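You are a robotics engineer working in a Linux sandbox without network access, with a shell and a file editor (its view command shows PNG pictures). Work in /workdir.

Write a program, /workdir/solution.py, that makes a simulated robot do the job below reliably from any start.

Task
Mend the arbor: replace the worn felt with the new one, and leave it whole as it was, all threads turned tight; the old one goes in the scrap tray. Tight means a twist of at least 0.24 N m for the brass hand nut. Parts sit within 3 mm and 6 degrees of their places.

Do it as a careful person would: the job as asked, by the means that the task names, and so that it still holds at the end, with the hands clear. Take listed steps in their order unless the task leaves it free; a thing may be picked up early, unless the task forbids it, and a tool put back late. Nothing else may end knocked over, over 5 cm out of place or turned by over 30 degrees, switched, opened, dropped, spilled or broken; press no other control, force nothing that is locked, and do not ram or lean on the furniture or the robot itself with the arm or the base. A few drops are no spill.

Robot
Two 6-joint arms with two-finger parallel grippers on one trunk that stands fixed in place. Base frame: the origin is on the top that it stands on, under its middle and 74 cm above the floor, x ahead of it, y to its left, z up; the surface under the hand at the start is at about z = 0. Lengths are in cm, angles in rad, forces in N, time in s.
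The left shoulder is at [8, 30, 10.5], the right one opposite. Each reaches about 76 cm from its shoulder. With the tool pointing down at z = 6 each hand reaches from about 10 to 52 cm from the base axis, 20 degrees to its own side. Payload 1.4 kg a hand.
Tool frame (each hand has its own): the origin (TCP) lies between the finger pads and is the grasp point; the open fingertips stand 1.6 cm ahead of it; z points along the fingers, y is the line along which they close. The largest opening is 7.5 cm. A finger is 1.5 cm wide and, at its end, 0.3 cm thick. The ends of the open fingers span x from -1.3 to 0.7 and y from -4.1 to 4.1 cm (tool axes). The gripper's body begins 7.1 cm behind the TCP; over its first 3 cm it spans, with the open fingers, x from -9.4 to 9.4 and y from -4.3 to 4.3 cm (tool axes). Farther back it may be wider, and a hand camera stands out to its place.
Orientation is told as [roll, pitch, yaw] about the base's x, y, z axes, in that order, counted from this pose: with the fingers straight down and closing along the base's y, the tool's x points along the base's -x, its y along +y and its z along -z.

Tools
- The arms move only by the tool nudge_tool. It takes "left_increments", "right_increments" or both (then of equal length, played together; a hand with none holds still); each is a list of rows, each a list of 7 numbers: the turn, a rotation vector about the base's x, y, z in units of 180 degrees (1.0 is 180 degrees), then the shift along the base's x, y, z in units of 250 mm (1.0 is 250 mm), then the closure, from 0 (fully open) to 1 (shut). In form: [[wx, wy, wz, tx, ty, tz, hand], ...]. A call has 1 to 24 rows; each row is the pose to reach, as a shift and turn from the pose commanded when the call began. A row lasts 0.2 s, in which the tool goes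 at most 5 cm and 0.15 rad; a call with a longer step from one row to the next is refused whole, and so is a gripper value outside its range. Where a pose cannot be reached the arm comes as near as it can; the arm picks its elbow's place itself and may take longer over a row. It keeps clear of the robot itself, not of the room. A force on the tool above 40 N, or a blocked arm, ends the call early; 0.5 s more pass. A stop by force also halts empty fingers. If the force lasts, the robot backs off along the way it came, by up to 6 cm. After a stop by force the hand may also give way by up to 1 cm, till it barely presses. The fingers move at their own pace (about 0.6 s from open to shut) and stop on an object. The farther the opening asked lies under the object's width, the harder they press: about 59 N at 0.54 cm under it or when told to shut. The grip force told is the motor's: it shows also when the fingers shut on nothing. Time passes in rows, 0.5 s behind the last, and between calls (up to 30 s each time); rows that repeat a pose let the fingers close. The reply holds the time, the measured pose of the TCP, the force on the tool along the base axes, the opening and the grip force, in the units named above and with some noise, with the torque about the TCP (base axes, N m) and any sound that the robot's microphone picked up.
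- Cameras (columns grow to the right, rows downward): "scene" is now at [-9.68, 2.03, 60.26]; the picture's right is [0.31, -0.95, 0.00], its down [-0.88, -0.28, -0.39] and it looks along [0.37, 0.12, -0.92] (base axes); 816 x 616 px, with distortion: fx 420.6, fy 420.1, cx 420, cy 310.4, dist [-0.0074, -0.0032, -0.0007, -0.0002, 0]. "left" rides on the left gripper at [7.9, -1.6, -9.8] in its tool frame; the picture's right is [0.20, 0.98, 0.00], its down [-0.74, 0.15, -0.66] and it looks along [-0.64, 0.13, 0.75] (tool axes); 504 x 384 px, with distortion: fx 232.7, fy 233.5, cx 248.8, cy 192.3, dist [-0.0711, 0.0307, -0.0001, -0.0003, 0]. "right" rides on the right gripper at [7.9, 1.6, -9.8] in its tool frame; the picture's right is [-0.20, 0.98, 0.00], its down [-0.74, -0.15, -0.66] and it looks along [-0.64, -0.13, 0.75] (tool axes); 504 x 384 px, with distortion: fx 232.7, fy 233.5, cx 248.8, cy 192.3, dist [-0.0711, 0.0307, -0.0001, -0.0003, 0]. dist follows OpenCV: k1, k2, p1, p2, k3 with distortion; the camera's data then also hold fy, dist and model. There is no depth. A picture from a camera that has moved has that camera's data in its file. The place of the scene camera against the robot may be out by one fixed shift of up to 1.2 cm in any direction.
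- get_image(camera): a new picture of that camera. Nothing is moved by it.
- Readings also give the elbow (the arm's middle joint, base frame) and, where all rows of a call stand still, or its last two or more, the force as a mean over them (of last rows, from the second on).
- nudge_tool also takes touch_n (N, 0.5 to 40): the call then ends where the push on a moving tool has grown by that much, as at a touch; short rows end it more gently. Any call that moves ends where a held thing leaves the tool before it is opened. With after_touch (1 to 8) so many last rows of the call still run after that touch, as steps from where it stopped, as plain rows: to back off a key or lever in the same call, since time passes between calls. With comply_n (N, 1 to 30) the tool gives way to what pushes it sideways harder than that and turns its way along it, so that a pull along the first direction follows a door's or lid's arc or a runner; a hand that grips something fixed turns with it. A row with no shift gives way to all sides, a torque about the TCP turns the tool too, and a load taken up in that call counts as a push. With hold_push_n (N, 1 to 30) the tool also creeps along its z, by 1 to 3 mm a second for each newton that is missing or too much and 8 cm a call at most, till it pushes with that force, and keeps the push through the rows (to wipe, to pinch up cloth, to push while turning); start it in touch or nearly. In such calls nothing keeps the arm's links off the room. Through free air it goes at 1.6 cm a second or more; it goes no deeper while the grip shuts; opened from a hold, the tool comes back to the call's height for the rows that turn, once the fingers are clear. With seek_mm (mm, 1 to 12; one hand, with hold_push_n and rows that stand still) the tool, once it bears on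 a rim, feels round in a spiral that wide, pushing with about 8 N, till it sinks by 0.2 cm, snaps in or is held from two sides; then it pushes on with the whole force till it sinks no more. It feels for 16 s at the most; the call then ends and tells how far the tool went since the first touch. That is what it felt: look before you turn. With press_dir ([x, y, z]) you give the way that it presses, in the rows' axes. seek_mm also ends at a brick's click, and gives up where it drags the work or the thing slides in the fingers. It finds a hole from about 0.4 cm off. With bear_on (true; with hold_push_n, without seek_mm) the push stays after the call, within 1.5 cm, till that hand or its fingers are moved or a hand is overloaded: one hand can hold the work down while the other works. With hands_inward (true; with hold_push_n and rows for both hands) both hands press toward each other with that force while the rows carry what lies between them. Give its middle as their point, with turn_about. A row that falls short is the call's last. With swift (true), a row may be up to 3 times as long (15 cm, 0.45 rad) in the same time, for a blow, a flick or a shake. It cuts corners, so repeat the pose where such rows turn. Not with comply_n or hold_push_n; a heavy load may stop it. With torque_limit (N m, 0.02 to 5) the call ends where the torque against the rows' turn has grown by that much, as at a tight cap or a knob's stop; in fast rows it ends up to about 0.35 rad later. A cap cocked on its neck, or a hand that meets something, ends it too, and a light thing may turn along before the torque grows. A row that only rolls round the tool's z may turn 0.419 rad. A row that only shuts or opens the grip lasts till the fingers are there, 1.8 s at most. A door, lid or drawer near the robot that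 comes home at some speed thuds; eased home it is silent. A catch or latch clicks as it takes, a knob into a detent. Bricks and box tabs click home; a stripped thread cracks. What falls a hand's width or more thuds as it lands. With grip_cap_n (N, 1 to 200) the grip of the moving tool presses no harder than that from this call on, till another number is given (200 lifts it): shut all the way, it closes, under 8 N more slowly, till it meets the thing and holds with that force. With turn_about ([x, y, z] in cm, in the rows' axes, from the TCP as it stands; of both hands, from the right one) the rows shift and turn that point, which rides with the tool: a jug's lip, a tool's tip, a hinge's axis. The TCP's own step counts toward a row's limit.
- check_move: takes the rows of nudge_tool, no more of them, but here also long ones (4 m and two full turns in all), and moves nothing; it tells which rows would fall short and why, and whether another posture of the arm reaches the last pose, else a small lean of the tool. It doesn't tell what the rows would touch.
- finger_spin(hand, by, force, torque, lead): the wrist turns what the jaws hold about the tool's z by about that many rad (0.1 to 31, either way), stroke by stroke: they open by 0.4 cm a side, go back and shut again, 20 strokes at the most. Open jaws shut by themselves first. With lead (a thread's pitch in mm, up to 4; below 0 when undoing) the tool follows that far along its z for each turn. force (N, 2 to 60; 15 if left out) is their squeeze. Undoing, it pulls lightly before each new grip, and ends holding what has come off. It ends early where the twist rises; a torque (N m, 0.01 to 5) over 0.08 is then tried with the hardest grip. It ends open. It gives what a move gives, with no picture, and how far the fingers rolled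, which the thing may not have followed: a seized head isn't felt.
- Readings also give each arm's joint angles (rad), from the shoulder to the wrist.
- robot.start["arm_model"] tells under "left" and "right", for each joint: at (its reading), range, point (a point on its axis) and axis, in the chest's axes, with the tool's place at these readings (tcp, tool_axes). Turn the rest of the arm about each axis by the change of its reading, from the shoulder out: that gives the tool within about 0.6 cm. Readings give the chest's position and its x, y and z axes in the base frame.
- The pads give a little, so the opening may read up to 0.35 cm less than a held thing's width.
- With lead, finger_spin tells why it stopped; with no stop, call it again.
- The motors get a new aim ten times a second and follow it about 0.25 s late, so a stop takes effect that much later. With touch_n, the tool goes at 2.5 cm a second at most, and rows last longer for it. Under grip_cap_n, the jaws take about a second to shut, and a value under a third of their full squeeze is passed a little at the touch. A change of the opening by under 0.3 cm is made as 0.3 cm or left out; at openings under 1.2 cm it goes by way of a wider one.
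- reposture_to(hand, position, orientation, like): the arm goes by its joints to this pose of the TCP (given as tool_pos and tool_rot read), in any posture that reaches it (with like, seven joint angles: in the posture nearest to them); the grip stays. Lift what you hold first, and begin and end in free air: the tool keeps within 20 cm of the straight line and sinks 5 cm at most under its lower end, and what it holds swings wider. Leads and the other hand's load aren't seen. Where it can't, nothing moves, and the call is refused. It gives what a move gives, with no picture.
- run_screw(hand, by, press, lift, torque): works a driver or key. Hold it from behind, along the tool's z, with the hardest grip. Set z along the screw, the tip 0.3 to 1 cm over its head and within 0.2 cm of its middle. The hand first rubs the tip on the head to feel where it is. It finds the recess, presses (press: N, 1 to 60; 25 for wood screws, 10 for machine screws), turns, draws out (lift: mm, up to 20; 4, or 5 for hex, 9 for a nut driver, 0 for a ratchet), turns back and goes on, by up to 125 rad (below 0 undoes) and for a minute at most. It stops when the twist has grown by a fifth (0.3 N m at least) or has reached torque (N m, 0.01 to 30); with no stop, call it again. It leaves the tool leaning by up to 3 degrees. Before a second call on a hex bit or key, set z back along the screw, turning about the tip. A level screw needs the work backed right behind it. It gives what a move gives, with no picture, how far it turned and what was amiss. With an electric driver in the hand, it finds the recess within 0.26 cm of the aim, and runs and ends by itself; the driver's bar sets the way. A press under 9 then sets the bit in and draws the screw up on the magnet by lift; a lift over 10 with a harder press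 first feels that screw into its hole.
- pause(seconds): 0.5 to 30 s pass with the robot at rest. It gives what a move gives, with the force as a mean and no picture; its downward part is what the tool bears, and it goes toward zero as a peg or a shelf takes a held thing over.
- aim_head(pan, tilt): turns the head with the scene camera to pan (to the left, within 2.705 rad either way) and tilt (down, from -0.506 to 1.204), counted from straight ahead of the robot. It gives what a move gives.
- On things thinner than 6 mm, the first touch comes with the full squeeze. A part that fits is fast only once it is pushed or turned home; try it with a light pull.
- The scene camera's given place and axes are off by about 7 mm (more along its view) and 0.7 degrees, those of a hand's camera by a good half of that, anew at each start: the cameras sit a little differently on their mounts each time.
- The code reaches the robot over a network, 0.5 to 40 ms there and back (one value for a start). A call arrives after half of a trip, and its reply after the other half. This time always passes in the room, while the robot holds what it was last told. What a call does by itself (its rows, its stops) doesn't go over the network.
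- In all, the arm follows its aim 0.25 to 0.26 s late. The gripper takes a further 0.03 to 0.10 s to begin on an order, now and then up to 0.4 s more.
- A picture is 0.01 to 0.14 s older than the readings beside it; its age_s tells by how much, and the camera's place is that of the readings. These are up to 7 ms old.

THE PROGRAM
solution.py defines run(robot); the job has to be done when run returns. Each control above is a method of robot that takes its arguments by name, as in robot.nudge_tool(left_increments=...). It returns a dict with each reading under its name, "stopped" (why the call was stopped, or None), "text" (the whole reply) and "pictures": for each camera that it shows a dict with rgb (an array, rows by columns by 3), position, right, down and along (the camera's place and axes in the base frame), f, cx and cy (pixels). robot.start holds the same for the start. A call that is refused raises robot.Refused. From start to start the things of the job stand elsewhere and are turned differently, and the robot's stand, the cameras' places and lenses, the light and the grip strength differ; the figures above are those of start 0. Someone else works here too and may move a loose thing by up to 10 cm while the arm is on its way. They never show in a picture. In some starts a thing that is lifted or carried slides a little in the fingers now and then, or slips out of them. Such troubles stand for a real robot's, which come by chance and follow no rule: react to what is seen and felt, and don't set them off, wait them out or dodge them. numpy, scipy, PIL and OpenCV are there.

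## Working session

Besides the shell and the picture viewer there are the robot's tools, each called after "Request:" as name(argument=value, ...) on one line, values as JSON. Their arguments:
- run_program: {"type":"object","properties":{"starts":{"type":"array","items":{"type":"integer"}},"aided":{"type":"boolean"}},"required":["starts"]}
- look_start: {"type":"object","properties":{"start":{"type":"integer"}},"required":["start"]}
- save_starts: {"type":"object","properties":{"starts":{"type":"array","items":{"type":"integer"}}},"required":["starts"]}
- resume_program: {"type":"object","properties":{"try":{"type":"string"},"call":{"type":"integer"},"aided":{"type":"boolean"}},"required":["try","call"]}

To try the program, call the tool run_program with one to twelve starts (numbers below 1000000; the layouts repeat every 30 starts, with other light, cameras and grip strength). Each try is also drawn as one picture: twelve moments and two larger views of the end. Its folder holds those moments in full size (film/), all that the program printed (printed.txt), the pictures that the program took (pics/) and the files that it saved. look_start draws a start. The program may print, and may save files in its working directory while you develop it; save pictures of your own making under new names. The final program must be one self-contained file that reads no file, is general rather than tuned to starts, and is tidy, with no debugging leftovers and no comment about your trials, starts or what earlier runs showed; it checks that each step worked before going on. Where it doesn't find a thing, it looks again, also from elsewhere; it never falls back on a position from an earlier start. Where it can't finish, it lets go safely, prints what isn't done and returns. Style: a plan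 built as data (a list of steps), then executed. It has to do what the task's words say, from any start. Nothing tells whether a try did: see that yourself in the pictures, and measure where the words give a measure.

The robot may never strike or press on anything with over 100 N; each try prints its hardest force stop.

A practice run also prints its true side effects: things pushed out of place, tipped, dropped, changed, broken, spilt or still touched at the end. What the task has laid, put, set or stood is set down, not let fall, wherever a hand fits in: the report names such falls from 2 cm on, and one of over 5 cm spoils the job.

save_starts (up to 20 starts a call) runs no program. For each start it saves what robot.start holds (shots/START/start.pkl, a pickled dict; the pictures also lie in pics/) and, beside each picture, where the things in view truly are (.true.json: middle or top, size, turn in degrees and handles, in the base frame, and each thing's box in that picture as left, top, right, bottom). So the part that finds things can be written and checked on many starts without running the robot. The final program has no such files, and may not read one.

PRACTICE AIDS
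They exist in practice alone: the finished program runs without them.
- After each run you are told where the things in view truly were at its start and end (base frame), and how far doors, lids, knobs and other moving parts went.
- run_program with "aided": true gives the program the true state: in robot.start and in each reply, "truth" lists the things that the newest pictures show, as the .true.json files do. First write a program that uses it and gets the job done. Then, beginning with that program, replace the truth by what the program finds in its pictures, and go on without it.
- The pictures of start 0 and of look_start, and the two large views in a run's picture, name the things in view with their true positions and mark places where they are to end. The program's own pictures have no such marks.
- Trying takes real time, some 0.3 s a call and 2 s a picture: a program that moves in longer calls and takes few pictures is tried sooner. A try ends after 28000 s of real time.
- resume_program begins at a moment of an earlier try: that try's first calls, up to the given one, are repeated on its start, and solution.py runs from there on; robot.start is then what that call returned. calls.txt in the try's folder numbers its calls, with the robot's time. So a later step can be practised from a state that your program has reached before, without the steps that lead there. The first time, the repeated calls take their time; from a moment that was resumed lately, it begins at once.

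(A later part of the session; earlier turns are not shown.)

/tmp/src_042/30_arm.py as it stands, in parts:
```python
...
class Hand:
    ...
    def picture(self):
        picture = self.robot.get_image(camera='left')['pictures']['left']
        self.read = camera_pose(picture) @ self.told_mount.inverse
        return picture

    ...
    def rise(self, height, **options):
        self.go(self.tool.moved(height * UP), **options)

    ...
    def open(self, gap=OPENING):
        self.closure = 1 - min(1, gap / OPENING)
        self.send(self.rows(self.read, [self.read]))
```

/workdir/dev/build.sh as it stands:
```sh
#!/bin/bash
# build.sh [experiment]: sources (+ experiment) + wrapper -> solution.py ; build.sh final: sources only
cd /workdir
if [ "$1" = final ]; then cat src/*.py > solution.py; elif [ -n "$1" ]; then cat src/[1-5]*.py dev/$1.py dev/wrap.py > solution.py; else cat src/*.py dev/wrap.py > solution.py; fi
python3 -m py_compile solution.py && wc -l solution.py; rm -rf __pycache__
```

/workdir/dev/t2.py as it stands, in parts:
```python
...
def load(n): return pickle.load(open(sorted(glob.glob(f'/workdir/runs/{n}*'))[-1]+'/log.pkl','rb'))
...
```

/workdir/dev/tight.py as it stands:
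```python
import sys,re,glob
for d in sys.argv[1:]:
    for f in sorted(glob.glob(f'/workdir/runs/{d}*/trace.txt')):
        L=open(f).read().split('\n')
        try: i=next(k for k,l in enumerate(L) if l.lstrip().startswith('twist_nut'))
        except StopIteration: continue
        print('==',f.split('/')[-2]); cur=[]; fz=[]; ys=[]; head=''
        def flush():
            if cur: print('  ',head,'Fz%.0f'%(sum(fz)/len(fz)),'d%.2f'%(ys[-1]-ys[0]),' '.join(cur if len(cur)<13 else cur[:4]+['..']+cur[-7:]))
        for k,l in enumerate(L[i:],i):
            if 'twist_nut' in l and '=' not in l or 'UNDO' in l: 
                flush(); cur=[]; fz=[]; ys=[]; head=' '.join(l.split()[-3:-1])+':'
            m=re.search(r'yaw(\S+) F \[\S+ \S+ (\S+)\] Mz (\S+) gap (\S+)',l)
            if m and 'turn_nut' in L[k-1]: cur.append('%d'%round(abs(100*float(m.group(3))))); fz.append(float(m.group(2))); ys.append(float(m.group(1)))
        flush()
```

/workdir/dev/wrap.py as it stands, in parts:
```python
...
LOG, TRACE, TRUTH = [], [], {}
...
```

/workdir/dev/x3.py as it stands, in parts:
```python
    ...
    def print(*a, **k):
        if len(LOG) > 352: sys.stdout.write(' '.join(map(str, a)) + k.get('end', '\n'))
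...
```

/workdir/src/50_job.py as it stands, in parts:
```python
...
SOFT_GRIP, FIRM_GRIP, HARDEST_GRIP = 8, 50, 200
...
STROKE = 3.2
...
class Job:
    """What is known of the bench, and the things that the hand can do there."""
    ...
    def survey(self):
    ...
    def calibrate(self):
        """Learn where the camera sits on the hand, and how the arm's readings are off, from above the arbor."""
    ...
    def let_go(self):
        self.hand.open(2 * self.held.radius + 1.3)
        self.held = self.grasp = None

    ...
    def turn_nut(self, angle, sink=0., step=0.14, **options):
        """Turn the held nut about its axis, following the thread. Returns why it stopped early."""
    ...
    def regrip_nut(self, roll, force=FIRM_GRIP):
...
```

```bash
cd /workdir; for r in 027_start0 033_start11 034_start11 035_start11; do echo "=== $r"; grep -B1 -h "^TWISTS\|^TIGHT\|^PROOF" runs/$r/solution.py; awk '/def twist_nut/,/# ----------.* ending/' runs/$r/solution.py | grep -v '^$' | head -42; done | cut -c1-150 | head -130; python3 dev/tight.py 034_start1[129] | cut -c1-120
```

```text
=== 027_start0
RUNNING_TORQUE = 0.2
TIGHTENING_TORQUES = np.linspace(0.75, 0.45, 16)  # as read, with the wrist's friction
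    def twist_nut(self, torque):
        """Turn the nut on by small steps until it bears this torque. Returns whether it did so at once."""
        turned = 0.
        while self.hand.moment[2] < torque and turned < 0.5:
            step = 0.06 if self.hand.moment[2] < RUNNING_TORQUE and turned > 0.1 else 0.02
            self.turn_nut(-step)
            turned += step
        return turned < 0.2
    def tighten(self, part):
        if not self.is_seated(part):
            self.screw_on(part)
        stood = False
        for torque in TIGHTENING_TORQUES:
            self.regrip_nut(0.3, HARDEST_GRIP)
            stood, stood_before = self.twist_nut(torque), stood
            if stood and stood_before:
                return self.let_go()
        raise Trouble('the nut does not get tight')
    # ------------------------------------------------------------ ending and mending
=== 033_start11
RUNNING_TORQUE = 0.2
TIGHTENING_TORQUE, PROVING_TORQUE = 0.68, 0.38  # N m as read, with the wrist's friction
    def twist_nut(self, roll, torque):
        """Take the nut anew and turn it by small steps until it bears this torque (below 0: undoing).
        Returns whether it did so without giving way, and the roll at which the fingers then lay.
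        """
        hand, sense = self.hand, np.sign(torque)
        self.regrip_nut(roll, HARDEST_GRIP)
        start = self.roll
        for _ in range(30 if sense > 0 else 8):
            self.turn_nut(-0.02 * sense)
            if hand.moment[2] / torque > 1:
                break
        stood, roll = hand.moment[2] / torque > 1 and abs(self.roll - start) < 0.06, self.roll
        self.let_go()
        return stood, roll
    def tighten(self, part):
        """Twist until the nut stands, and still does so after a rest, in both directions."""
        if not self.is_seated(part):
            self.screw_on(part)
        roll, passed = 1.2, 0
        tests = TIGHTENING_TORQUE, TIGHTENING_TORQUE, -PROVING_TORQUE
        for _ in range(20):
            stood, roll = self.twist_nut(roll if roll > -1 else 1.2, tests[passed])
            passed = passed + 1 if stood else 0
            if passed == len(tests):
                return
            if stood:
                self.robot.pause(seconds=5)
        raise Trouble('the nut does not get tight')
    # ------------------------------------------------------------ ending and mending
=== 034_start11
# Torque (N m as read, with the wrist's friction), how far the hand bears down, how far it may turn.
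TWISTS = (0.6, 0.3, 0.6), (0.68, 0., 0.1), (-0.42, 0., 0.08)
    def twist_nut(self, roll, torque, sink, play):
        """Take the nut anew and turn it by small steps until it bears this torque (below 0: undoing).
        Returns whether it did so within the play, and the roll at which the fingers then lay.
        """
        hand, sense = self.hand, np.sign(torque)
        self.regrip_nut(roll, HARDEST_GRIP)
        start = self.roll
        if sink:
            hand.rise(-sink)
        for _ in range(40):
            if hand.moment[2] / torque > 1 or abs(self.roll - start) > play:
                break
            self.turn_nut(-sense * (0.04 if sink and hand.moment[2] < RUNNING_TORQUE else 0.02))
        stood, roll = hand.moment[2] / torque > 1, self.roll
        self.let_go()
        return stood, roll
    def tighten(self, part):
        """Draw the nut up while bearing down on the felt, then prove it both ways with no load."""
        if not self.is_seated(part):
            self.screw_on(part)
        roll, passed = 1.2, 0
        for _ in range(20):
            stood, roll = self.twist_nut(roll if roll > -1 else 1.2, *TWISTS[passed])
            passed = passed + 1 if stood else 0
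            if passed == len(TWISTS):
                return
        raise Trouble('the nut does not get tight')
    # ------------------------------------------------------------ ending and mending
=== 035_start11
# Torque (N m as read, with the wrist's friction), how far the hand bears down, how far it may turn.
TWISTS = (0.6, 0.16, 0.6), (0.68, 0., 0.1), (-0.42, 0., 0.08)
    def twist_nut(self, roll, torque, sink, play):
        """Take the nut anew and turn it by small steps until it bears this torque (below 0: undoing).
        Returns whether it did so within the play, and the roll at which the fingers then lay.
        """
        hand, sense = self.hand, np.sign(torque)
        self.regrip_nut(roll, HARDEST_GRIP)
        start = self.roll
        if sink:
            hand.rise(-sink)
        for _ in range(40):
            if hand.moment[2] / torque > 1 or abs(self.roll - start) > play:
                break
            self.turn_nut(-sense * (0.04 if sink and hand.moment[2] < RUNNING_TORQUE else 0.02))
        stood, roll = hand.moment[2] / torque > 1, self.roll
        self.let_go()
        return stood, roll
    def tighten(self, part):
        """Draw the nut up while bearing down on the felt, then prove it both ways with no load."""
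        if not self.is_seated(part):
            self.screw_on(part)
        roll, passed = 1.2, 0
        for _ in range(20):
            stood, roll = self.twist_nut(roll if roll > -1 else 1.2, *TWISTS[passed])
            passed = passed + 1 if stood else 0
            if passed == len(TWISTS):
                return
        raise Trouble('the nut does not get tight')
    # ------------------------------------------------------------ ending and mending
== 034_start11
   0.60 0.30: Fz3 d-0.60 6 2 6 6 .. 6 8 7 11 12 9 11
   0.60 0.30: Fz3 d-0.60 1 3 5 6 .. 12 11 11 9 10 13 15
   0.60 0.30: Fz2 d-0.59 32 19 9 7 .. 52 33 49 60 35 11 35
   0.60 0.30: Fz3 d-0.07 20 44 51 16 65
   0.68 0.00: Fz0 d-0.01 15 37 50 78
   -0.42 0.00: Fz1 d0.02 9 15 26 43
   UNDO: Fz0 d0.14 11 28 38 75 75 82 97 92 93 89 82 77
== 034_start12
   0.60 0.30: Fz1 d-0.62 8 7 9 8 .. 20 19 9 5 14 7 11
   0.60 0.30: Fz1 d-0.50 9 8 14 9 .. 8 9 19 29 55 59 71
   0.68 0.00: Fz-0 d-0.01 13 27 41 59 67 86
   -0.42 0.00: Fz0 d0.09 3 25 31 32 14 12
   0.60 0.30: Fz2 d-0.14 5 14 10 9 39 55 67
   0.68 0.00: Fz0 d-0.01 10 30 36 49 70
   -0.42 0.00: Fz0 d0.02 15 25 41 46
   UNDO: Fz0 d0.13 16 37 52 57 77 93 95 101 96 88 80
== 034_start19
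   0.60 0.30: Fz2 d-0.62 2 1 5 6 .. 9 16 14 4 6 9 1
   0.60 0.30: Fz2 d-0.61 13 14 4 5 .. 8 0 6 7 10 9 11
   0.60 0.30: Fz3 d-0.59 23 20 24 31 .. 34 36 22 34 48 58 70
   0.68 0.00: Fz1 d-0.01 9 30 49 63 75
   -0.42 0.00: Fz-0 d0.04 3 17 28 38 51
   UNDO: Fz-0 d0.14 15 29 60 69 83 79 85 77 74 70 60
```

```bash
cd /workdir; cat > dev/x9.py <<'E'
def ny(job):
    job.hand.picture(); return TRUTH['brass hand nut']['yaw']
def steps(job, torque, n, step=0.02):
    hand, ms, fz, r0 = job.hand, [], [], job.roll
    for _ in range(n):
        job.turn_nut(-np.sign(torque) * step); ms.append(hand.moment[2]); fz.append(hand.force[2])
        if hand.moment[2] / torque > 1: break
    return 'Fz%.0f d%.2f ' % (np.mean(fz), job.roll - r0) + ' '.join('%d' % round(abs(100 * m)) for m in ms[-9:])
def run(robot):
    job = Job(robot); job.survey(); job.calibrate(); hand = job.hand
    job.regrip_nut(-1); job.turn_nut(2.)
    for beta, pull in ((0.35, .3), (0.7, .3), (0.5, 0), (1.3, .3)):
        for _ in range(4):
            job.regrip_nut(STROKE / 2)
            if job.turn_nut(-STROKE, 0.6, 0.05, torque_limit=0.2): break
        job.regrip_nut(0, HARDEST_GRIP); a = ny(job)
        hand.rise(-0.5, pace=.3); job.turn_nut(beta, step=.1); b = ny(job); hand.rise(0.5 + pull, pace=.3)
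        t = steps(job, 0.65, 40); job.let_go(); c = ny(job)
        job.robot.pause(seconds=3)
        job.regrip_nut(job.roll, HARDEST_GRIP)
        if pull: hand.rise(pull, pace=.3)
        u = steps(job, -0.42, 7); job.let_go()
        job.robot.pause(seconds=5)
        job.regrip_nut(job.roll, HARDEST_GRIP); v = steps(job, -0.45, 7); k = 0
        while k < 12 and hand.moment[2] < -0.25:
            hand.rise(-0.1); k += 1
        print('b%.2f p%.1f: %d %d %d | T %s | U %s | V %s | push %d Fz%.0f' % (beta, pull, a, b, c, t, u, v, k, hand.force[2])); job.let_go()
E
sed -i 's/^DROPS, DROP_RATE = .*/DROPS, DROP_RATE = 0, 0.014/' dev/wrap.py; dev/build.sh x9
```

```text
1675 solution.py
```

Request:
run_program(starts=[10,11,12,15,16], aided=true)

```text
start 10: the program ran to its end; ended at 324 s after 307 calls; force stops 0; side effects: none; picture: runs/046_start10/film.png
truly, at the start (base frame, cm): new felt middle [22.2, 28.3, 1.3], turned -115.0 degrees; steel flange middle [19.0, 7.0, 11.5], turned -90.0 degrees; brass hand nut middle [19.0, 7.0, 12.9], turned -90.0 degrees; worn felt middle [19.0, 7.0, 9.7], turned -90.0 degrees; tray top [15.0, -10.0, 0.4], turned -90.0 degrees; dial gauge middle [23.0, 50.0, 6.2], turned -90.0 degrees; gauge holder middle [23.0, 50.0, 2.4], turned -90.0 degrees; leaflet middle [38.7, 0.5, 13.3], turned -89.0 degrees; scrap tray middle [15.0, -10.0, 1.5], turned -90.0 degrees; black clamp knob middle [9.0, 45.0, 1.1], turned 90.0 degrees; leaflet middle [41.9, 68.0, 13.3], turned -90.0 degrees; blue gauge arm middle [10.4, 53.0, 1.2], turned -86.0 degrees; granite gauge stand middle [18.0, 68.0, 9.1], turned -90.0 degrees
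truly, at the end (base frame, cm): new felt middle [22.2, 28.3, 1.3], turned -115.0 degrees; steel flange middle [19.0, 7.0, 11.4], turned -90.0 degrees; brass hand nut middle [19.0, 7.0, 12.9], turned 119.0 degrees; worn felt middle [19.0, 7.0, 9.6], turned -90.0 degrees; tray top [15.0, -10.0, 0.4], turned -90.0 degrees; leaflet middle [38.7, 0.5, 13.3], turned -89.0 degrees; scrap tray middle [15.0, -10.0, 1.5], turned -90.0 degrees; black clamp knob middle [9.0, 45.0, 1.1], turned 90.0 degrees
b0.35 p0.3: 78 91 91 | T Fz-0 d-0.07 9 7 31 31 40 50 62 58 78 | U Fz1 d0.09 10 11 23 16 15 15 29 | V Fz1 d0.01 6 25 53 | push 2 Fz4
b0.70 p0.3: 90 129 106 | T Fz0 d-0.70 9 20 30 33 34 45 57 64 84 | U Fz-3 d0.10 14 21 29 12 7 15 25 | V Fz1 d0.01 15 42 46 | push 2 Fz4
b0.50 p0.0: 106 133 113 | T Fz0 d-0.36 7 10 6 11 19 25 38 57 69 | U Fz1 d0.08 1 20 24 12 13 19 29 | V Fz2 d0.00 29 58 | push 3 Fz4
b1.30 p0.3: 78 150 106 | T Fz-2 d-0.77 8 10 3 6 5 10 6 7 11 | U Fz-4 d0.12 4 10 9 7 9 11 14 | V Fz1 d0.13 1 12 10 2 11 14 10 | push 0 Fz3
calls 308 real 393 cpu 8 troubles []

start 11: the program ran to its end; ended at 259 s after 235 calls; force stops 0; side effects: none; picture: runs/046_start11/film.png
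truly, at the start (base frame, cm): new felt middle [18.7, 18.3, 1.3], turned 60.0 degrees; steel flange middle [19.0, 7.0, 11.5], turned -90.0 degrees; brass hand nut middle [19.0, 7.0, 12.9], turned -90.0 degrees; worn felt middle [19.0, 7.0, 9.7], turned -90.0 degrees; tray top [15.0, -10.0, 0.4], turned -90.0 degrees; leaflet middle [45.0, 14.6, 13.3], turned -82.0 degrees; gauge holder middle [23.0, 50.0, 2.4], turned -90.0 degrees; black clamp knob middle [9.0, 45.0, 1.1], turned 90.0 degrees; blue gauge arm middle [10.4, 53.0, 1.2], turned -86.0 degrees; scrap tray middle [15.0, -10.0, 1.5], turned -90.0 degrees; leaflet middle [41.9, 68.0, 13.3], turned -90.0 degrees; granite gauge stand middle [18.0, 68.0, 9.1], turned -90.0 degrees
truly, at the end (base frame, cm): new felt middle [18.7, 18.3, 1.3], turned 60.0 degrees; steel flange middle [19.0, 7.0, 11.4], turned -90.0 degrees; brass hand nut middle [19.0, 7.0, 12.9], turned 155.0 degrees; worn felt middle [19.0, 7.0, 9.6], turned -90.0 degrees; tray top [15.0, -10.0, 0.4], turned -90.0 degrees; scrap tray middle [15.0, -10.0, 1.5], turned -90.0 degrees; leaflet middle [45.0, 14.6, 13.3], turned -82.0 degrees; black clamp knob middle [9.0, 45.0, 1.1], turned 90.0 degrees; dial gauge middle [23.0, 50.0, 6.2], turned -90.0 degrees; gauge holder middle [23.0, 50.0, 2.4], turned -90.0 degrees
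b0.35 p0.3: 92 108 108 | T Fz-0 d-0.29 4 16 21 37 38 44 55 62 78 | U Fz0 d0.09 1 11 8 7 8 12 25 | V Fz1 d0.01 14 30 39 53 | push 3 Fz2
b0.70 p0.3: 107 144 144 | T Fz-0 d-0.01 17 8 7 38 47 66 | U Fz-1 d0.07 6 18 13 13 30 34 52 | V Fz1 d0.00 16 44 71 | push 3 Fz2
b0.50 p0.0: 144 170 170 | T Fz0 d-0.02 11 15 43 51 62 69 | U Fz1 d0.02 15 19 29 43 | V Fz2 d0.09 5 14 19 23 27 31 30 | push 1 Fz6
b1.30 p0.3: 87 147 147 | T Fz-1 d-0.03 0 10 31 48 59 66 | U Fz-1 d0.08 11 6 4 13 27 33 53 | V Fz3 d0.13 18 40 13 31 7 11 25 | push 0 Fz6
calls 236 real 348 cpu 7 troubles []

start 12: the program ran to its end; ended at 251 s after 218 calls; force stops 0; side effects: none; picture: runs/046_start12/film.png
truly, at the start (base frame, cm): new felt middle [26.2, -0.5, 1.3], turned -84.0 degrees; steel flange middle [19.0, 7.0, 11.5], turned -90.0 degrees; brass hand nut middle [19.0, 7.0, 12.9], turned -90.0 degrees; worn felt middle [19.0, 7.0, 9.7], turned -90.0 degrees; tray top [15.0, -10.0, 0.4], turned -90.0 degrees; gauge holder middle [23.0, 50.0, 2.4], turned -90.0 degrees; leaflet middle [45.6, 6.7, 13.3], turned -94.0 degrees; black clamp knob middle [9.0, 45.0, 1.1], turned 90.0 degrees; blue gauge arm middle [10.4, 53.0, 1.2], turned -86.0 degrees; scrap tray middle [15.0, -10.0, 1.5], turned -90.0 degrees; leaflet middle [41.9, 68.0, 13.3], turned -90.0 degrees; granite gauge stand middle [18.0, 68.0, 9.1], turned -90.0 degrees
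truly, at the end (base frame, cm): new felt middle [26.2, -0.5, 1.3], turned -84.0 degrees; steel flange middle [19.0, 7.0, 11.4], turned -90.0 degrees; brass hand nut middle [19.0, 7.0, 12.9], turned -175.0 degrees; worn felt middle [19.0, 7.0, 9.6], turned -90.0 degrees; tray top [15.0, -10.0, 0.4], turned -90.0 degrees; scrap tray middle [15.0, -10.0, 1.5], turned -90.0 degrees; leaflet middle [45.6, 6.7, 13.3], turned -94.0 degrees; black clamp knob middle [9.0, 45.0, 1.1], turned 90.0 degrees; dial gauge middle [23.0, 50.0, 6.2], turned -90.0 degrees; gauge holder middle [23.0, 50.0, 2.4], turned -90.0 degrees
b0.35 p0.3: 79 92 92 | T Fz-0 d-0.02 8 13 23 34 55 57 71 | U Fz-0 d0.08 0 15 27 22 27 27 38 | V Fz0 d0.01 18 29 54 | push 4 Fz4
b0.70 p0.3: 76 113 113 | T Fz-0 d-0.01 2 13 31 45 49 80 | U Fz1 d0.08 7 5 21 22 19 42 44 | V Fz3 d0.00 35 42 61 | push 2 Fz4
b0.50 p0.0: 76 103 103 | T Fz0 d-0.01 5 22 37 67 | U Fz0 d0.02 29 32 40 51 | V Fz0 d0.01 18 40 43 62 | push 5 Fz4
b1.30 p0.3: 104 177 177 | T Fz-1 d-0.02 11 24 44 50 66 | U Fz-1 d0.04 5 14 29 38 44 | V Fz3 d0.13 10 8 23 10 4 12 3 | push 0 Fz2
calls 219 real 338 cpu 7 troubles []

start 15: the program ran to its end; ended at 310 s after 292 calls; force stops 0; side effects: none; picture: runs/046_start15/film.png
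truly, at the start (base frame, cm): new felt middle [24.6, 24.1, 1.3], turned 174.0 degrees; steel flange middle [19.0, 7.0, 11.5], turned -90.0 degrees; brass hand nut middle [19.0, 7.0, 12.9], turned -90.0 degrees; worn felt middle [19.0, 7.0, 9.7], turned -90.0 degrees; tray top [15.0, -10.0, 0.4], turned -90.0 degrees; leaflet middle [45.0, 10.8, 13.3], turned -98.0 degrees; gauge holder middle [23.0, 50.0, 2.4], turned -90.0 degrees; black clamp knob middle [9.0, 45.0, 1.1], turned 90.0 degrees; blue gauge arm middle [10.4, 53.0, 1.2], turned -86.0 degrees; scrap tray middle [15.0, -10.0, 1.5], turned -90.0 degrees; leaflet middle [41.9, 68.0, 13.3], turned -90.0 degrees; granite gauge stand middle [18.0, 68.0, 9.1], turned -90.0 degrees
truly, at the end (base frame, cm): new felt middle [24.6, 24.1, 1.3], turned 174.0 degrees; steel flange middle [19.0, 7.0, 11.4], turned -90.0 degrees; brass hand nut middle [19.0, 7.0, 12.9], turned 136.0 degrees; worn felt middle [19.0, 7.0, 9.6], turned -90.0 degrees; tray top [15.0, -10.0, 0.4], turned -90.0 degrees; scrap tray middle [15.0, -10.0, 1.5], turned -90.0 degrees; leaflet middle [45.0, 10.8, 13.3], turned -98.0 degrees; black clamp knob middle [9.0, 45.0, 1.1], turned 90.0 degrees
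b0.35 p0.3: -165 -147 -147 | T Fz-0 d-0.02 3 15 29 45 60 67 | U Fz-1 d0.08 10 11 8 18 29 31 43 | V Fz1 d0.08 5 22 12 22 21 38 47 | push 1 Fz2
b0.70 p0.3: 93 128 104 | T Fz-0 d-0.72 26 14 14 24 20 29 28 61 47 | U Fz-1 d0.07 0 14 8 6 36 30 44 | V Fz2 d0.01 35 31 48 | push 3 Fz4
b0.50 p0.0: 107 132 132 | T Fz1 d-0.02 12 3 23 42 51 60 80 | U Fz0 d0.09 25 11 9 11 19 25 29 | V Fz1 d0.00 21 47 | push 3 Fz4
b1.30 p0.3: 92 165 120 | T Fz-2 d-0.78 12 0 5 8 11 7 0 9 1 | U Fz-2 d0.13 6 6 6 6 3 8 9 | V Fz1 d0.13 8 7 6 12 9 8 5 | push 0 Fz0
calls 293 real 370 cpu 8 troubles []

start 16: the program ran to its end; ended at 260 s after 225 calls; force stops 0; side effects: none; picture: runs/046_start16/film.png
truly, at the start (base frame, cm): new felt middle [20.2, 22.0, 1.3], turned 122.0 degrees; steel flange middle [19.0, 7.0, 11.5], turned -90.0 degrees; brass hand nut middle [19.0, 7.0, 12.9], turned -90.0 degrees; worn felt middle [19.0, 7.0, 9.7], turned -90.0 degrees; tray top [15.0, -10.0, 0.4], turned -90.0 degrees; leaflet middle [45.4, 15.7, 13.3], turned -72.0 degrees; dial gauge middle [23.0, 50.0, 6.2], turned -90.0 degrees; gauge holder middle [23.0, 50.0, 2.4], turned -90.0 degrees; black clamp knob middle [9.0, 45.0, 1.1], turned 90.0 degrees; blue gauge arm middle [10.4, 53.0, 1.2], turned -86.0 degrees; scrap tray middle [15.0, -10.0, 1.5], turned -90.0 degrees; leaflet middle [41.9, 68.0, 13.3], turned -90.0 degrees; granite gauge stand middle [18.0, 68.0, 9.1], turned -90.0 degrees
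truly, at the end (base frame, cm): new felt middle [20.2, 22.0, 1.3], turned 122.0 degrees; steel flange middle [19.0, 7.0, 11.4], turned -90.0 degrees; brass hand nut middle [19.0, 7.0, 12.9], turned 148.0 degrees; worn felt middle [19.0, 7.0, 9.6], turned -90.0 degrees; tray top [15.0, -10.0, 0.4], turned -90.0 degrees; scrap tray middle [15.0, -10.0, 1.5], turned -90.0 degrees; leaflet middle [45.4, 15.7, 13.3], turned -72.0 degrees; black clamp knob middle [9.0, 45.0, 1.1], turned 90.0 degrees; dial gauge middle [23.0, 50.0, 6.2], turned -90.0 degrees; gauge holder middle [23.0, 50.0, 2.4], turned -90.0 degrees
b0.35 p0.3: 81 94 95 | T Fz0 d-0.01 13 14 26 44 64 69 | U Fz1 d0.09 0 13 15 6 16 18 31 | V Fz1 d0.01 18 36 47 | push 3 Fz4
b0.70 p0.3: 79 109 109 | T Fz-0 d-0.07 7 12 18 30 41 50 61 63 69 | U Fz-1 d0.08 6 10 11 8 17 21 33 | V Fz1 d0.01 10 31 57 | push 2 Fz3
b0.50 p0.0: 107 132 132 | T Fz-0 d-0.02 3 19 32 42 51 62 80 | U Fz2 d0.09 4 11 25 12 11 17 32 | V Fz0 d0.01 23 37 48 | push 3 Fz1
b1.30 p0.3: 79 146 146 | T Fz-1 d-0.05 2 22 26 40 47 59 63 85 | U Fz-3 d0.08 2 10 5 14 24 34 42 | V Fz2 d0.01 21 34 50 | push 2 Fz4
calls 226 real 344 cpu 8 troubles []
```

```bash
cd /workdir; python3 - <<'E'
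import pickle,glob
for f in sorted(glob.glob('runs/046*/log.pkl')):
    L=pickle.load(open(f,'rb')); out=[]
    for n,kw,r in L[12:]:
        if n=='pause': out.append('P%d'%kw['seconds'])
        o={x['name'][:5]:x for x in r.get('truth',[])}
        if n=='get_image' and 'brass' in o:
            out.append('%d'%o['brass']['yaw']+('' if o['steel']['yaw']==-90 else '(%d)'%o['steel']['yaw'])+('' if o['worn ']['yaw']==-90 else '[%d]'%o['worn ']['yaw']))
    print(f[5:16],' '.join(out))
print(L[-1][2]['truth'][:3] if 'truth' in L[-1][2] else '')
E
```

```text
046_start10 -90 -90 23 -161 78 78 91 91 P3 91 P5 91 92 90 90 129 106 P3 106 P5 106 108 106 106 133 113 P3 113 P5 113 115 78 78 150 106 P3 106 P5 112
046_start11 -90 -90 23 -164 92 92 108 108 P3 108 P5 108 110 107 107 144 144 P3 144 P5 144 146 144 144 170 170 P3 170 P5 170 174 87 87 147 147 P3 147 P5 147
046_start12 -90 -90 24 -163 79 79 92 92 P3 92 P5 93 94 76 76 113 113 P3 113 P5 113 115 76 76 103 103 P3 103 P5 103 106 104 104 177 177 P3 177 P5 177
046_start15 -90 -90 23 -164 -165 -165 -147 -147 P3 -147 P5 -147 -141 93 93 128 104 P3 104 P5 104 107 107 107 132 132 P3 132 P5 132 133 92 92 165 120 P3 120 120 P5 128
046_start16 -90 -90 24 -160 81 81 94 95 P3 95 P5 95 96 79 79 109 109 P3 109 P5 109 110 107 107 132 132 P3 132 P5 132 133 79 79 146 146 P3 146 P5 146
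[{'name': 'new felt', 'centre': [20.2, 22.0, 1.3], 'size': [5.8, 5.8, 2.5], 'yaw': 122.0, 'tilt': 0, 'foot_top_z': [0.0, 2.5]}, {'name': 'steel flange', 'centre': [19.0, 7.0, 11.4], 'size': [4.2, 4.2, 1.1], 'yaw': -90.0, 'tilt': 0, 'foot_top_z': [10.9, 12.0]}, {'name': 'brass hand nut', 'centre': [19.0, 7.0, 12.9], 'size': [3.6, 3.6, 1.9], 'yaw': 148.0, 'tilt': 0, 'foot_top_z': [12.0, 13.9]}]
```

```bash
cd /workdir; python3 - <<'E'
s=open('dev/x9.py').read(); s=s[:s.index('def run')]
open('dev/xs.py','w').write(s)
open('dev/x10.py','w').write(s+'''
def deepest(job, push):
    out = []
    for _ in range(7):
        job.regrip_nut(STROKE / 2)
        stopped = job.turn_nut(-STROKE, push, 0.05, torque_limit=0.25); out.append(ny(job))
        if stopped and 40 < out[-1] < 84: break
        if stopped: job.hand.rise(-push, pace=.3); job.turn_nut(0.4, step=.1)
    return out
def run(robot):
    job = Job(robot); job.survey(); job.calibrate(); hand = job.hand
    job.regrip_nut(-1); job.turn_nut(2.)
    for push, load in ((0.6, 0.6), (1.2, 1.2), (0.6, 0), (0.6, -0.4)):
        a = deepest(job, push)
        job.regrip_nut(0, HARDEST_GRIP)
        if load: hand.rise(-load, pace=.3)
        t = steps(job, 0.75, 24); b = ny(job)
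        u = steps(job, -0.5, 16); c = ny(job)
        job.regrip_nut(0, HARDEST_GRIP); hand.rise(-0.8, pace=.3); w = steps(job, -0.5, 10); job.turn_nut(1.2, step=.1)
        print('load%.1f: %s | T %s [%d] | U %s [%d] | W %s' % (load, a, t, b, u, c, w)); job.let_go()
''')
E
dev/build.sh x10
```

```text
1676 solution.py
```

Request:
run_program(starts=[10,12,16], aided=true)

```text
start 10: the program ran to its end; ended at 249 s after 236 calls; force stops 0; side effects: none; picture: runs/047_start10/film.png
truly, at the start (base frame, cm): new felt middle [22.2, 28.3, 1.3], turned -115.0 degrees; steel flange middle [19.0, 7.0, 11.5], turned -90.0 degrees; brass hand nut middle [19.0, 7.0, 12.9], turned -90.0 degrees; worn felt middle [19.0, 7.0, 9.7], turned -90.0 degrees; tray top [15.0, -10.0, 0.4], turned -90.0 degrees; dial gauge middle [23.0, 50.0, 6.2], turned -90.0 degrees; gauge holder middle [23.0, 50.0, 2.4], turned -90.0 degrees; leaflet middle [38.7, 0.5, 13.3], turned -89.0 degrees; scrap tray middle [15.0, -10.0, 1.5], turned -90.0 degrees; black clamp knob middle [9.0, 45.0, 1.1], turned 90.0 degrees; leaflet middle [41.9, 68.0, 13.3], turned -90.0 degrees; blue gauge arm middle [10.4, 53.0, 1.2], turned -86.0 degrees; granite gauge stand middle [18.0, 68.0, 9.1], turned -90.0 degrees
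truly, at the end (base frame, cm): new felt middle [22.2, 28.3, 1.3], turned -115.0 degrees; steel flange middle [19.0, 7.0, 11.4], turned -90.0 degrees; brass hand nut middle [19.0, 7.0, 12.9], turned 154.0 degrees; worn felt middle [19.0, 7.0, 9.6], turned -90.0 degrees; tray top [15.0, -10.0, 0.4], turned -90.0 degrees; leaflet middle [38.7, 0.5, 13.3], turned -89.0 degrees; scrap tray middle [15.0, -10.0, 1.5], turned -90.0 degrees; black clamp knob middle [9.0, 45.0, 1.1], turned 90.0 degrees; gauge holder middle [23.0, 50.0, 2.4], turned -90.0 degrees
load0.6: [-163.0, 76.0] | T Fz5 d-0.01 21 30 44 65 72 88 [76] | U Fz4 d0.19 5 15 12 4 7 8 10 7 8 [87] | W Fz5 d0.18 10 5 10 15 11 10 7 4 10
load1.2: [76.0] | T Fz9 d-0.01 25 37 53 66 90 [76] | U Fz6 d0.20 8 5 8 0 10 12 12 8 8 [87] | W Fz6 d0.18 6 4 11 8 6 9 5 8 7
load0.0: [76.0] | T Fz0 d-0.01 30 39 52 62 77 [76] | U Fz1 d0.06 22 8 2 9 22 31 43 49 61 [77] | W Fz4 d0.17 1 9 14 12 5 5 8 5 6
load-0.4: [76.0] | T Fz-3 d-0.01 22 39 53 65 77 [76] | U Fz-0 d0.04 21 17 4 11 23 25 42 46 52 [77] | W Fz4 d0.16 11 4 9 20 10 10 11 10 5
calls 237 real 370 cpu 8 troubles []

start 12: the program ran to its end; ended at 536 s after 545 calls; force stops 0; side effects: none; picture: runs/047_start12/film.png
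truly, at the start (base frame, cm): new felt middle [26.2, -0.5, 1.3], turned -84.0 degrees; steel flange middle [19.0, 7.0, 11.5], turned -90.0 degrees; brass hand nut middle [19.0, 7.0, 12.9], turned -90.0 degrees; worn felt middle [19.0, 7.0, 9.7], turned -90.0 degrees; tray top [15.0, -10.0, 0.4], turned -90.0 degrees; gauge holder middle [23.0, 50.0, 2.4], turned -90.0 degrees; leaflet middle [45.6, 6.7, 13.3], turned -94.0 degrees; black clamp knob middle [9.0, 45.0, 1.1], turned 90.0 degrees; blue gauge arm middle [10.4, 53.0, 1.2], turned -86.0 degrees; scrap tray middle [15.0, -10.0, 1.5], turned -90.0 degrees; leaflet middle [41.9, 68.0, 13.3], turned -90.0 degrees; granite gauge stand middle [18.0, 68.0, 9.1], turned -90.0 degrees
truly, at the end (base frame, cm): new felt middle [26.2, -0.5, 1.3], turned -84.0 degrees; steel flange middle [19.0, 7.0, 11.4], turned -91.0 degrees; brass hand nut middle [19.0, 7.0, 12.9], turned -169.0 degrees; worn felt middle [19.0, 7.0, 9.6], turned -91.0 degrees; tray top [15.0, -10.0, 0.4], turned -90.0 degrees; scrap tray middle [15.0, -10.0, 1.5], turned -90.0 degrees; leaflet middle [45.6, 6.7, 13.3], turned -94.0 degrees; black clamp knob middle [9.0, 45.0, 1.1], turned 90.0 degrees; dial gauge middle [23.0, 50.0, 6.2], turned -90.0 degrees; gauge holder middle [23.0, 50.0, 2.4], turned -90.0 degrees
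load0.6: [-161.0, -163.0, 98.0, 98.0, 98.0, 121.0, 98.0] | T Fz3 d-0.41 17 18 14 20 17 29 46 66 53 [98] | U Fz2 d0.24 11 13 9 6 25 7 9 6 5 [111] | W Fz5 d0.19 7 7 6 10 11 8 7 9 13
load1.2: [99.0, 99.0, 98.0, 98.0, 119.0, 98.0, 98.0] | T Fz8 d-0.43 9 7 9 10 3 22 38 49 50 [98] | U Fz7 d0.25 9 7 7 12 9 9 10 8 6 [112] | W Fz4 d0.19 8 8 7 1 10 6 7 9 1
load0.0: [99.0, 99.0, 99.0, 100.0, 99.0, 100.0, 100.0] | T Fz0 d-0.44 8 5 7 6 5 6 5 22 44 [98] | U Fz1 d0.26 10 7 6 6 8 0 7 8 8 [113] | W Fz5 d0.19 6 4 8 8 7 0 7 5 5
load-0.4: [99.0, 99.0, 99.0, 99.0, 99.0, 99.0, 100.0] | T Fz-2 d-0.43 1 8 9 1 10 12 19 35 44 [98] | U Fz-1 d0.26 6 8 6 8 12 6 10 9 4 [112] | W Fz5 d0.19 7 6 10 8 7 10 8 8 8
calls 546 real 718 cpu 12 troubles []

start 16: the program ran to its end; ended at 254 s after 250 calls; force stops 0; side effects: none; picture: runs/047_start16/film.png
truly, at the start (base frame, cm): new felt middle [20.2, 22.0, 1.3], turned 122.0 degrees; steel flange middle [19.0, 7.0, 11.5], turned -90.0 degrees; brass hand nut middle [19.0, 7.0, 12.9], turned -90.0 degrees; worn felt middle [19.0, 7.0, 9.7], turned -90.0 degrees; tray top [15.0, -10.0, 0.4], turned -90.0 degrees; leaflet middle [45.4, 15.7, 13.3], turned -72.0 degrees; dial gauge middle [23.0, 50.0, 6.2], turned -90.0 degrees; gauge holder middle [23.0, 50.0, 2.4], turned -90.0 degrees; black clamp knob middle [9.0, 45.0, 1.1], turned 90.0 degrees; blue gauge arm middle [10.4, 53.0, 1.2], turned -86.0 degrees; scrap tray middle [15.0, -10.0, 1.5], turned -90.0 degrees; leaflet middle [41.9, 68.0, 13.3], turned -90.0 degrees; granite gauge stand middle [18.0, 68.0, 9.1], turned -90.0 degrees
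truly, at the end (base frame, cm): new felt middle [20.2, 22.0, 1.3], turned 122.0 degrees; steel flange middle [19.0, 7.0, 11.4], turned -90.0 degrees; brass hand nut middle [19.0, 7.0, 12.9], turned 165.0 degrees; worn felt middle [19.0, 7.0, 9.6], turned -90.0 degrees; tray top [15.0, -10.0, 0.4], turned -90.0 degrees; scrap tray middle [15.0, -10.0, 1.5], turned -90.0 degrees; leaflet middle [45.4, 15.7, 13.3], turned -72.0 degrees; black clamp knob middle [9.0, 45.0, 1.1], turned 90.0 degrees; gauge holder middle [23.0, 50.0, 2.4], turned -90.0 degrees
load0.6: [-164.0, 75.0] | T Fz5 d-0.02 13 21 38 57 74 79 [75] | U Fz3 d0.20 8 10 8 6 9 7 11 9 5 [86] | W Fz4 d0.18 7 7 5 14 7 7 9 15 10
load1.2: [75.0] | T Fz7 d-0.01 25 35 45 71 82 [75] | U Fz7 d0.22 8 7 15 2 2 2 9 9 5 [87] | W Fz5 d0.18 6 7 4 11 4 6 8 9 7
load0.0: [76.0] | T Fz0 d-0.02 5 13 23 42 58 86 [75] | U Fz0 d0.21 2 6 5 8 4 2 9 5 10 [86] | W Fz4 d0.18 4 1 6 10 11 4 2 9 15
load-0.4: [76.0] | T Fz-3 d-0.03 11 18 37 60 69 86 [75] | U Fz-2 d0.21 2 3 5 1 5 8 6 10 6 [86] | W Fz6 d0.18 11 7 8 4 2 10 3 8 6
calls 251 real 300 cpu 8 troubles []
```

```bash
cd /workdir; python3 - <<'E'
s=open('dev/xs.py').read()
open('dev/x11.py','w').write(s+'''
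def act(job, name, torque, load, n=16):
    job.regrip_nut(job.roll if -1 < job.roll < 1.3 else 0.5, HARDEST_GRIP); a = ny(job); z = job.hand.read.p[2]
    if load: job.hand.rise(-load, pace=.3)
    t = steps(job, torque, n) if torque else job.robot.pause(seconds=1) and ''
    b = ny(job); dz = job.hand.read.p[2] - z; job.let_go()
    print('%s %.1f: %d>%d dz%.2f %s' % (name, load, a, b, dz, t))
def run(robot):
    job = Job(robot); job.survey(); job.calibrate(); hand = job.hand
    job.regrip_nut(-1); job.turn_nut(2.)
    for _ in range(4):
        job.regrip_nut(STROKE / 2)
        if job.turn_nut(-STROKE, 0.9, 0.05, torque_limit=0.25): break
    act(job, 'T', 0.7, 0.9, 40); act(job, 'U', -0.45, -1.2); 
    act(job, 'T', 0.7, 0.9, 40); act(job, 'T', 0.7, -1.2); act(job, 'U', -0.45, -1.2); act(job, 'U', -0.45, 0)
    act(job, 'T', 0.7, -1.2, 30); act(job, 'push', 0, 0.9); act(job, 'U', -0.45, -1.2)
    act(job, 'U', -0.9, 0.9, 30); act(job, 'U', -0.45, -1.2); act(job, 'T', 0.7, -1.2); act(job, 'U', -0.45, 0)
''')
E
dev/build.sh x11
```

```text
1673 solution.py
```

Request:
run_program(starts=[10,12,16,15], aided=true)

```text
start 10: the program ran to its end; ended at 248 s after 290 calls; force stops 0; side effects: none; picture: runs/048_start10/film.png
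truly, at the start (base frame, cm): new felt middle [22.2, 28.3, 1.3], turned -115.0 degrees; steel flange middle [19.0, 7.0, 11.5], turned -90.0 degrees; brass hand nut middle [19.0, 7.0, 12.9], turned -90.0 degrees; worn felt middle [19.0, 7.0, 9.7], turned -90.0 degrees; tray top [15.0, -10.0, 0.4], turned -90.0 degrees; dial gauge middle [23.0, 50.0, 6.2], turned -90.0 degrees; gauge holder middle [23.0, 50.0, 2.4], turned -90.0 degrees; leaflet middle [38.7, 0.5, 13.3], turned -89.0 degrees; scrap tray middle [15.0, -10.0, 1.5], turned -90.0 degrees; black clamp knob middle [9.0, 45.0, 1.1], turned 90.0 degrees; leaflet middle [41.9, 68.0, 13.3], turned -90.0 degrees; blue gauge arm middle [10.4, 53.0, 1.2], turned -86.0 degrees; granite gauge stand middle [18.0, 68.0, 9.1], turned -90.0 degrees
truly, at the end (base frame, cm): new felt middle [22.2, 28.3, 1.3], turned -115.0 degrees; steel flange middle [19.0, 7.0, 11.4], turned -90.0 degrees; brass hand nut middle [19.0, 7.0, 12.9], turned 127.0 degrees; worn felt middle [19.0, 7.0, 9.6], turned -90.0 degrees; tray top [15.0, -10.0, 0.4], turned -90.0 degrees; leaflet middle [38.7, 0.5, 13.3], turned -89.0 degrees; scrap tray middle [15.0, -10.0, 1.5], turned -90.0 degrees; black clamp knob middle [9.0, 45.0, 1.1], turned 90.0 degrees
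T 0.9: 75>75 dz-0.07 Fz7 d-0.02 17 38 52 60 58 93
U -1.2: 75>75 dz0.06 Fz-9 d0.11 7 16 16 8 29 29 45 44 56
T 0.9: 75>75 dz-0.05 Fz7 d-0.07 0 8 21 30 40 49 58 69 81
T -1.2: 75>75 dz0.14 Fz-8 d-0.01 18 35 40 56 74
U -1.2: 75>75 dz0.15 Fz-7 d0.23 26 32 13 10 17 39 36 36 53
U 0.0: 75>75 dz0.06 Fz2 d-0.00 25 33 49
T -1.2: 75>75 dz0.13 Fz-7 d-0.12 22 14 24 29 37 44 51 57 82
push 0.9: 75>75 dz-0.09 
U -1.2: 75>75 dz0.07 Fz-10 d0.09 7 14 17 18 22 34 39 47
U 0.9: 75>109 dz-0.06 Fz6 d0.59 7 13 7 8 8 9 3 9 6
U -1.2: 109>127 dz0.10 Fz-8 d0.31 6 2 2 3 6 11 4 5 11
T -1.2: 127>110 dz0.07 Fz-9 d-0.30 5 3 7 5 10 4 14 13 10
U 0.0: 110>127 dz0.03 Fz0 d0.30 7 9 6 6 5 8 12 11 5
calls 291 real 374 cpu 9 troubles []

start 12: the program ran to its end; ended at 236 s after 283 calls; force stops 0; side effects: none; picture: runs/048_start12/film.png
truly, at the start (base frame, cm): new felt middle [26.2, -0.5, 1.3], turned -84.0 degrees; steel flange middle [19.0, 7.0, 11.5], turned -90.0 degrees; brass hand nut middle [19.0, 7.0, 12.9], turned -90.0 degrees; worn felt middle [19.0, 7.0, 9.7], turned -90.0 degrees; tray top [15.0, -10.0, 0.4], turned -90.0 degrees; gauge holder middle [23.0, 50.0, 2.4], turned -90.0 degrees; leaflet middle [45.6, 6.7, 13.3], turned -94.0 degrees; black clamp knob middle [9.0, 45.0, 1.1], turned 90.0 degrees; blue gauge arm middle [10.4, 53.0, 1.2], turned -86.0 degrees; scrap tray middle [15.0, -10.0, 1.5], turned -90.0 degrees; leaflet middle [41.9, 68.0, 13.3], turned -90.0 degrees; granite gauge stand middle [18.0, 68.0, 9.1], turned -90.0 degrees
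truly, at the end (base frame, cm): new felt middle [26.2, -0.5, 1.3], turned -84.0 degrees; steel flange middle [19.0, 7.0, 11.4], turned -90.0 degrees; brass hand nut middle [19.0, 7.0, 12.9], turned 130.0 degrees; worn felt middle [19.0, 7.0, 9.6], turned -90.0 degrees; tray top [15.0, -10.0, 0.4], turned -90.0 degrees; scrap tray middle [15.0, -10.0, 1.5], turned -90.0 degrees; leaflet middle [45.6, 6.7, 13.3], turned -94.0 degrees; black clamp knob middle [9.0, 45.0, 1.1], turned 90.0 degrees
T 0.9: 75>75 dz-0.10 Fz6 d-0.02 22 26 52 52 83
U -1.2: 75>75 dz0.10 Fz-5 d0.01 18 33 44 62
T 0.9: 75>75 dz-0.08 Fz6 d-0.07 4 16 22 28 34 48 64 77
T -1.2: 75>75 dz0.11 Fz-8 d-0.02 5 21 42 50 64 75
U -1.2: 75>75 dz0.14 Fz-3 d0.08 0 8 13 17 31 36 41 50
U 0.0: 75>75 dz0.01 Fz-1 d0.01 20 37 52
T -1.2: 75>75 dz0.17 Fz-6 d-0.13 26 14 31 34 44 49 55 62 75
push 0.9: 75>75 dz-0.08 
U -1.2: 75>75 dz0.11 Fz-8 d0.09 21 17 22 20 25 33 40 48
U 0.9: 75>109 dz-0.07 Fz5 d0.59 13 6 7 2 7 15 5 5 12
U -1.2: 109>128 dz0.10 Fz-7 d0.30 5 6 6 7 8 6 7 9 6
T -1.2: 128>112 dz0.12 Fz-6 d-0.30 8 6 9 8 9 7 4 1 5
U 0.0: 112>129 dz0.01 Fz1 d0.31 6 5 7 2 13 4 4 8 9
calls 284 real 359 cpu 9 troubles []

start 16: the program ran to its end; ended at 238 s after 280 calls; force stops 0; side effects: none; picture: runs/048_start16/film.png
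truly, at the start (base frame, cm): new felt middle [20.2, 22.0, 1.3], turned 122.0 degrees; steel flange middle [19.0, 7.0, 11.5], turned -90.0 degrees; brass hand nut middle [19.0, 7.0, 12.9], turned -90.0 degrees; worn felt middle [19.0, 7.0, 9.7], turned -90.0 degrees; tray top [15.0, -10.0, 0.4], turned -90.0 degrees; leaflet middle [45.4, 15.7, 13.3], turned -72.0 degrees; dial gauge middle [23.0, 50.0, 6.2], turned -90.0 degrees; gauge holder middle [23.0, 50.0, 2.4], turned -90.0 degrees; black clamp knob middle [9.0, 45.0, 1.1], turned 90.0 degrees; blue gauge arm middle [10.4, 53.0, 1.2], turned -86.0 degrees; scrap tray middle [15.0, -10.0, 1.5], turned -90.0 degrees; leaflet middle [41.9, 68.0, 13.3], turned -90.0 degrees; granite gauge stand middle [18.0, 68.0, 9.1], turned -90.0 degrees
truly, at the end (base frame, cm): new felt middle [20.2, 22.0, 1.3], turned 122.0 degrees; steel flange middle [19.0, 7.0, 11.4], turned -90.0 degrees; brass hand nut middle [19.0, 7.0, 12.9], turned 129.0 degrees; worn felt middle [19.0, 7.0, 9.6], turned -90.0 degrees; tray top [15.0, -10.0, 0.4], turned -90.0 degrees; scrap tray middle [15.0, -10.0, 1.5], turned -90.0 degrees; leaflet middle [45.4, 15.7, 13.3], turned -72.0 degrees; black clamp knob middle [9.0, 45.0, 1.1], turned 90.0 degrees
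T 0.9: 75>75 dz-0.10 Fz8 d-0.02 17 37 48 61 71
U -1.2: 75>75 dz0.22 Fz-10 d0.08 4 9 9 11 35 34 43 69
T 0.9: 75>75 dz-0.06 Fz6 d-0.06 1 20 36 40 61 56 66 75
T -1.2: 75>75 dz0.13 Fz-8 d-0.00 17 41 56 71
U -1.2: 75>75 dz0.16 Fz-7 d0.17 29 24 15 10 16 28 36 43 57
U 0.0: 75>75 dz0.05 Fz0 d0.01 21 43 53
T -1.2: 75>75 dz0.15 Fz-3 d-0.13 10 7 13 29 38 47 62 58 72
push 0.9: 75>75 dz-0.11 
U -1.2: 75>75 dz0.14 Fz-7 d0.07 8 8 13 22 23 33 40 56
U 0.9: 75>110 dz-0.05 Fz7 d0.60 6 5 13 10 7 8 11 16 8
U -1.2: 111>129 dz0.17 Fz-7 d0.30 6 5 3 1 9 5 3 4 4
T -1.2: 129>112 dz0.09 Fz-7 d-0.31 2 5 0 6 5 5 2 3 6
U 0.0: 112>129 dz0.02 Fz1 d0.30 13 9 5 5 9 11 8 0 10
calls 281 real 349 cpu 10 troubles []

start 15: the program ran to its end; ended at 243 s after 282 calls; force stops 0; side effects: none; picture: runs/048_start15/film.png
truly, at the start (base frame, cm): new felt middle [24.6, 24.1, 1.3], turned 174.0 degrees; steel flange middle [19.0, 7.0, 11.5], turned -90.0 degrees; brass hand nut middle [19.0, 7.0, 12.9], turned -90.0 degrees; worn felt middle [19.0, 7.0, 9.7], turned -90.0 degrees; tray top [15.0, -10.0, 0.4], turned -90.0 degrees; leaflet middle [45.0, 10.8, 13.3], turned -98.0 degrees; gauge holder middle [23.0, 50.0, 2.4], turned -90.0 degrees; black clamp knob middle [9.0, 45.0, 1.1], turned 90.0 degrees; blue gauge arm middle [10.4, 53.0, 1.2], turned -86.0 degrees; scrap tray middle [15.0, -10.0, 1.5], turned -90.0 degrees; leaflet middle [41.9, 68.0, 13.3], turned -90.0 degrees; granite gauge stand middle [18.0, 68.0, 9.1], turned -90.0 degrees
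truly, at the end (base frame, cm): new felt middle [24.6, 24.1, 1.3], turned 174.0 degrees; steel flange middle [19.0, 7.0, 11.3], turned -90.0 degrees; brass hand nut middle [19.0, 7.0, 12.9], turned 127.0 degrees; worn felt middle [19.0, 7.0, 9.6], turned -90.0 degrees; tray top [15.0, -10.0, 0.4], turned -90.0 degrees; scrap tray middle [15.0, -10.0, 1.5], turned -90.0 degrees; leaflet middle [45.0, 10.8, 13.3], turned -98.0 degrees; black clamp knob middle [9.0, 45.0, 1.1], turned 90.0 degrees
T 0.9: 74>74 dz-0.06 Fz6 d-0.02 16 30 43 53 74
U -1.2: 74>74 dz0.12 Fz-7 d0.02 3 26 43 50
T 0.9: 74>74 dz-0.09 Fz7 d-0.07 8 6 33 37 44 52 59 77
T -1.2: 74>74 dz0.09 Fz-4 d-0.01 22 29 57 62 83
U -1.2: 74>74 dz0.12 Fz-5 d0.19 29 19 22 13 12 18 26 36 52
U 0.0: 74>74 dz0.01 Fz1 d0.00 20 38 60
T -1.2: 74>74 dz0.13 Fz-5 d-0.11 5 14 28 44 44 46 57 67 78
push 0.9: 74>74 dz-0.08 
U -1.2: 74>74 dz0.10 Fz-4 d0.12 2 20 17 19 18 22 28 35 47
U 0.9: 74>109 dz-0.11 Fz5 d0.60 4 6 6 1 8 6 12 7 5
U -1.2: 109>127 dz0.11 Fz-7 d0.31 7 6 6 8 9 5 12 8 10
T -1.2: 127>110 dz0.11 Fz-8 d-0.31 7 4 4 3 8 8 5 14 17
U 0.0: 110>127 dz0.02 Fz1 d0.31 8 8 3 10 10 3 7 9 9
calls 283 real 362 cpu 9 troubles []
```

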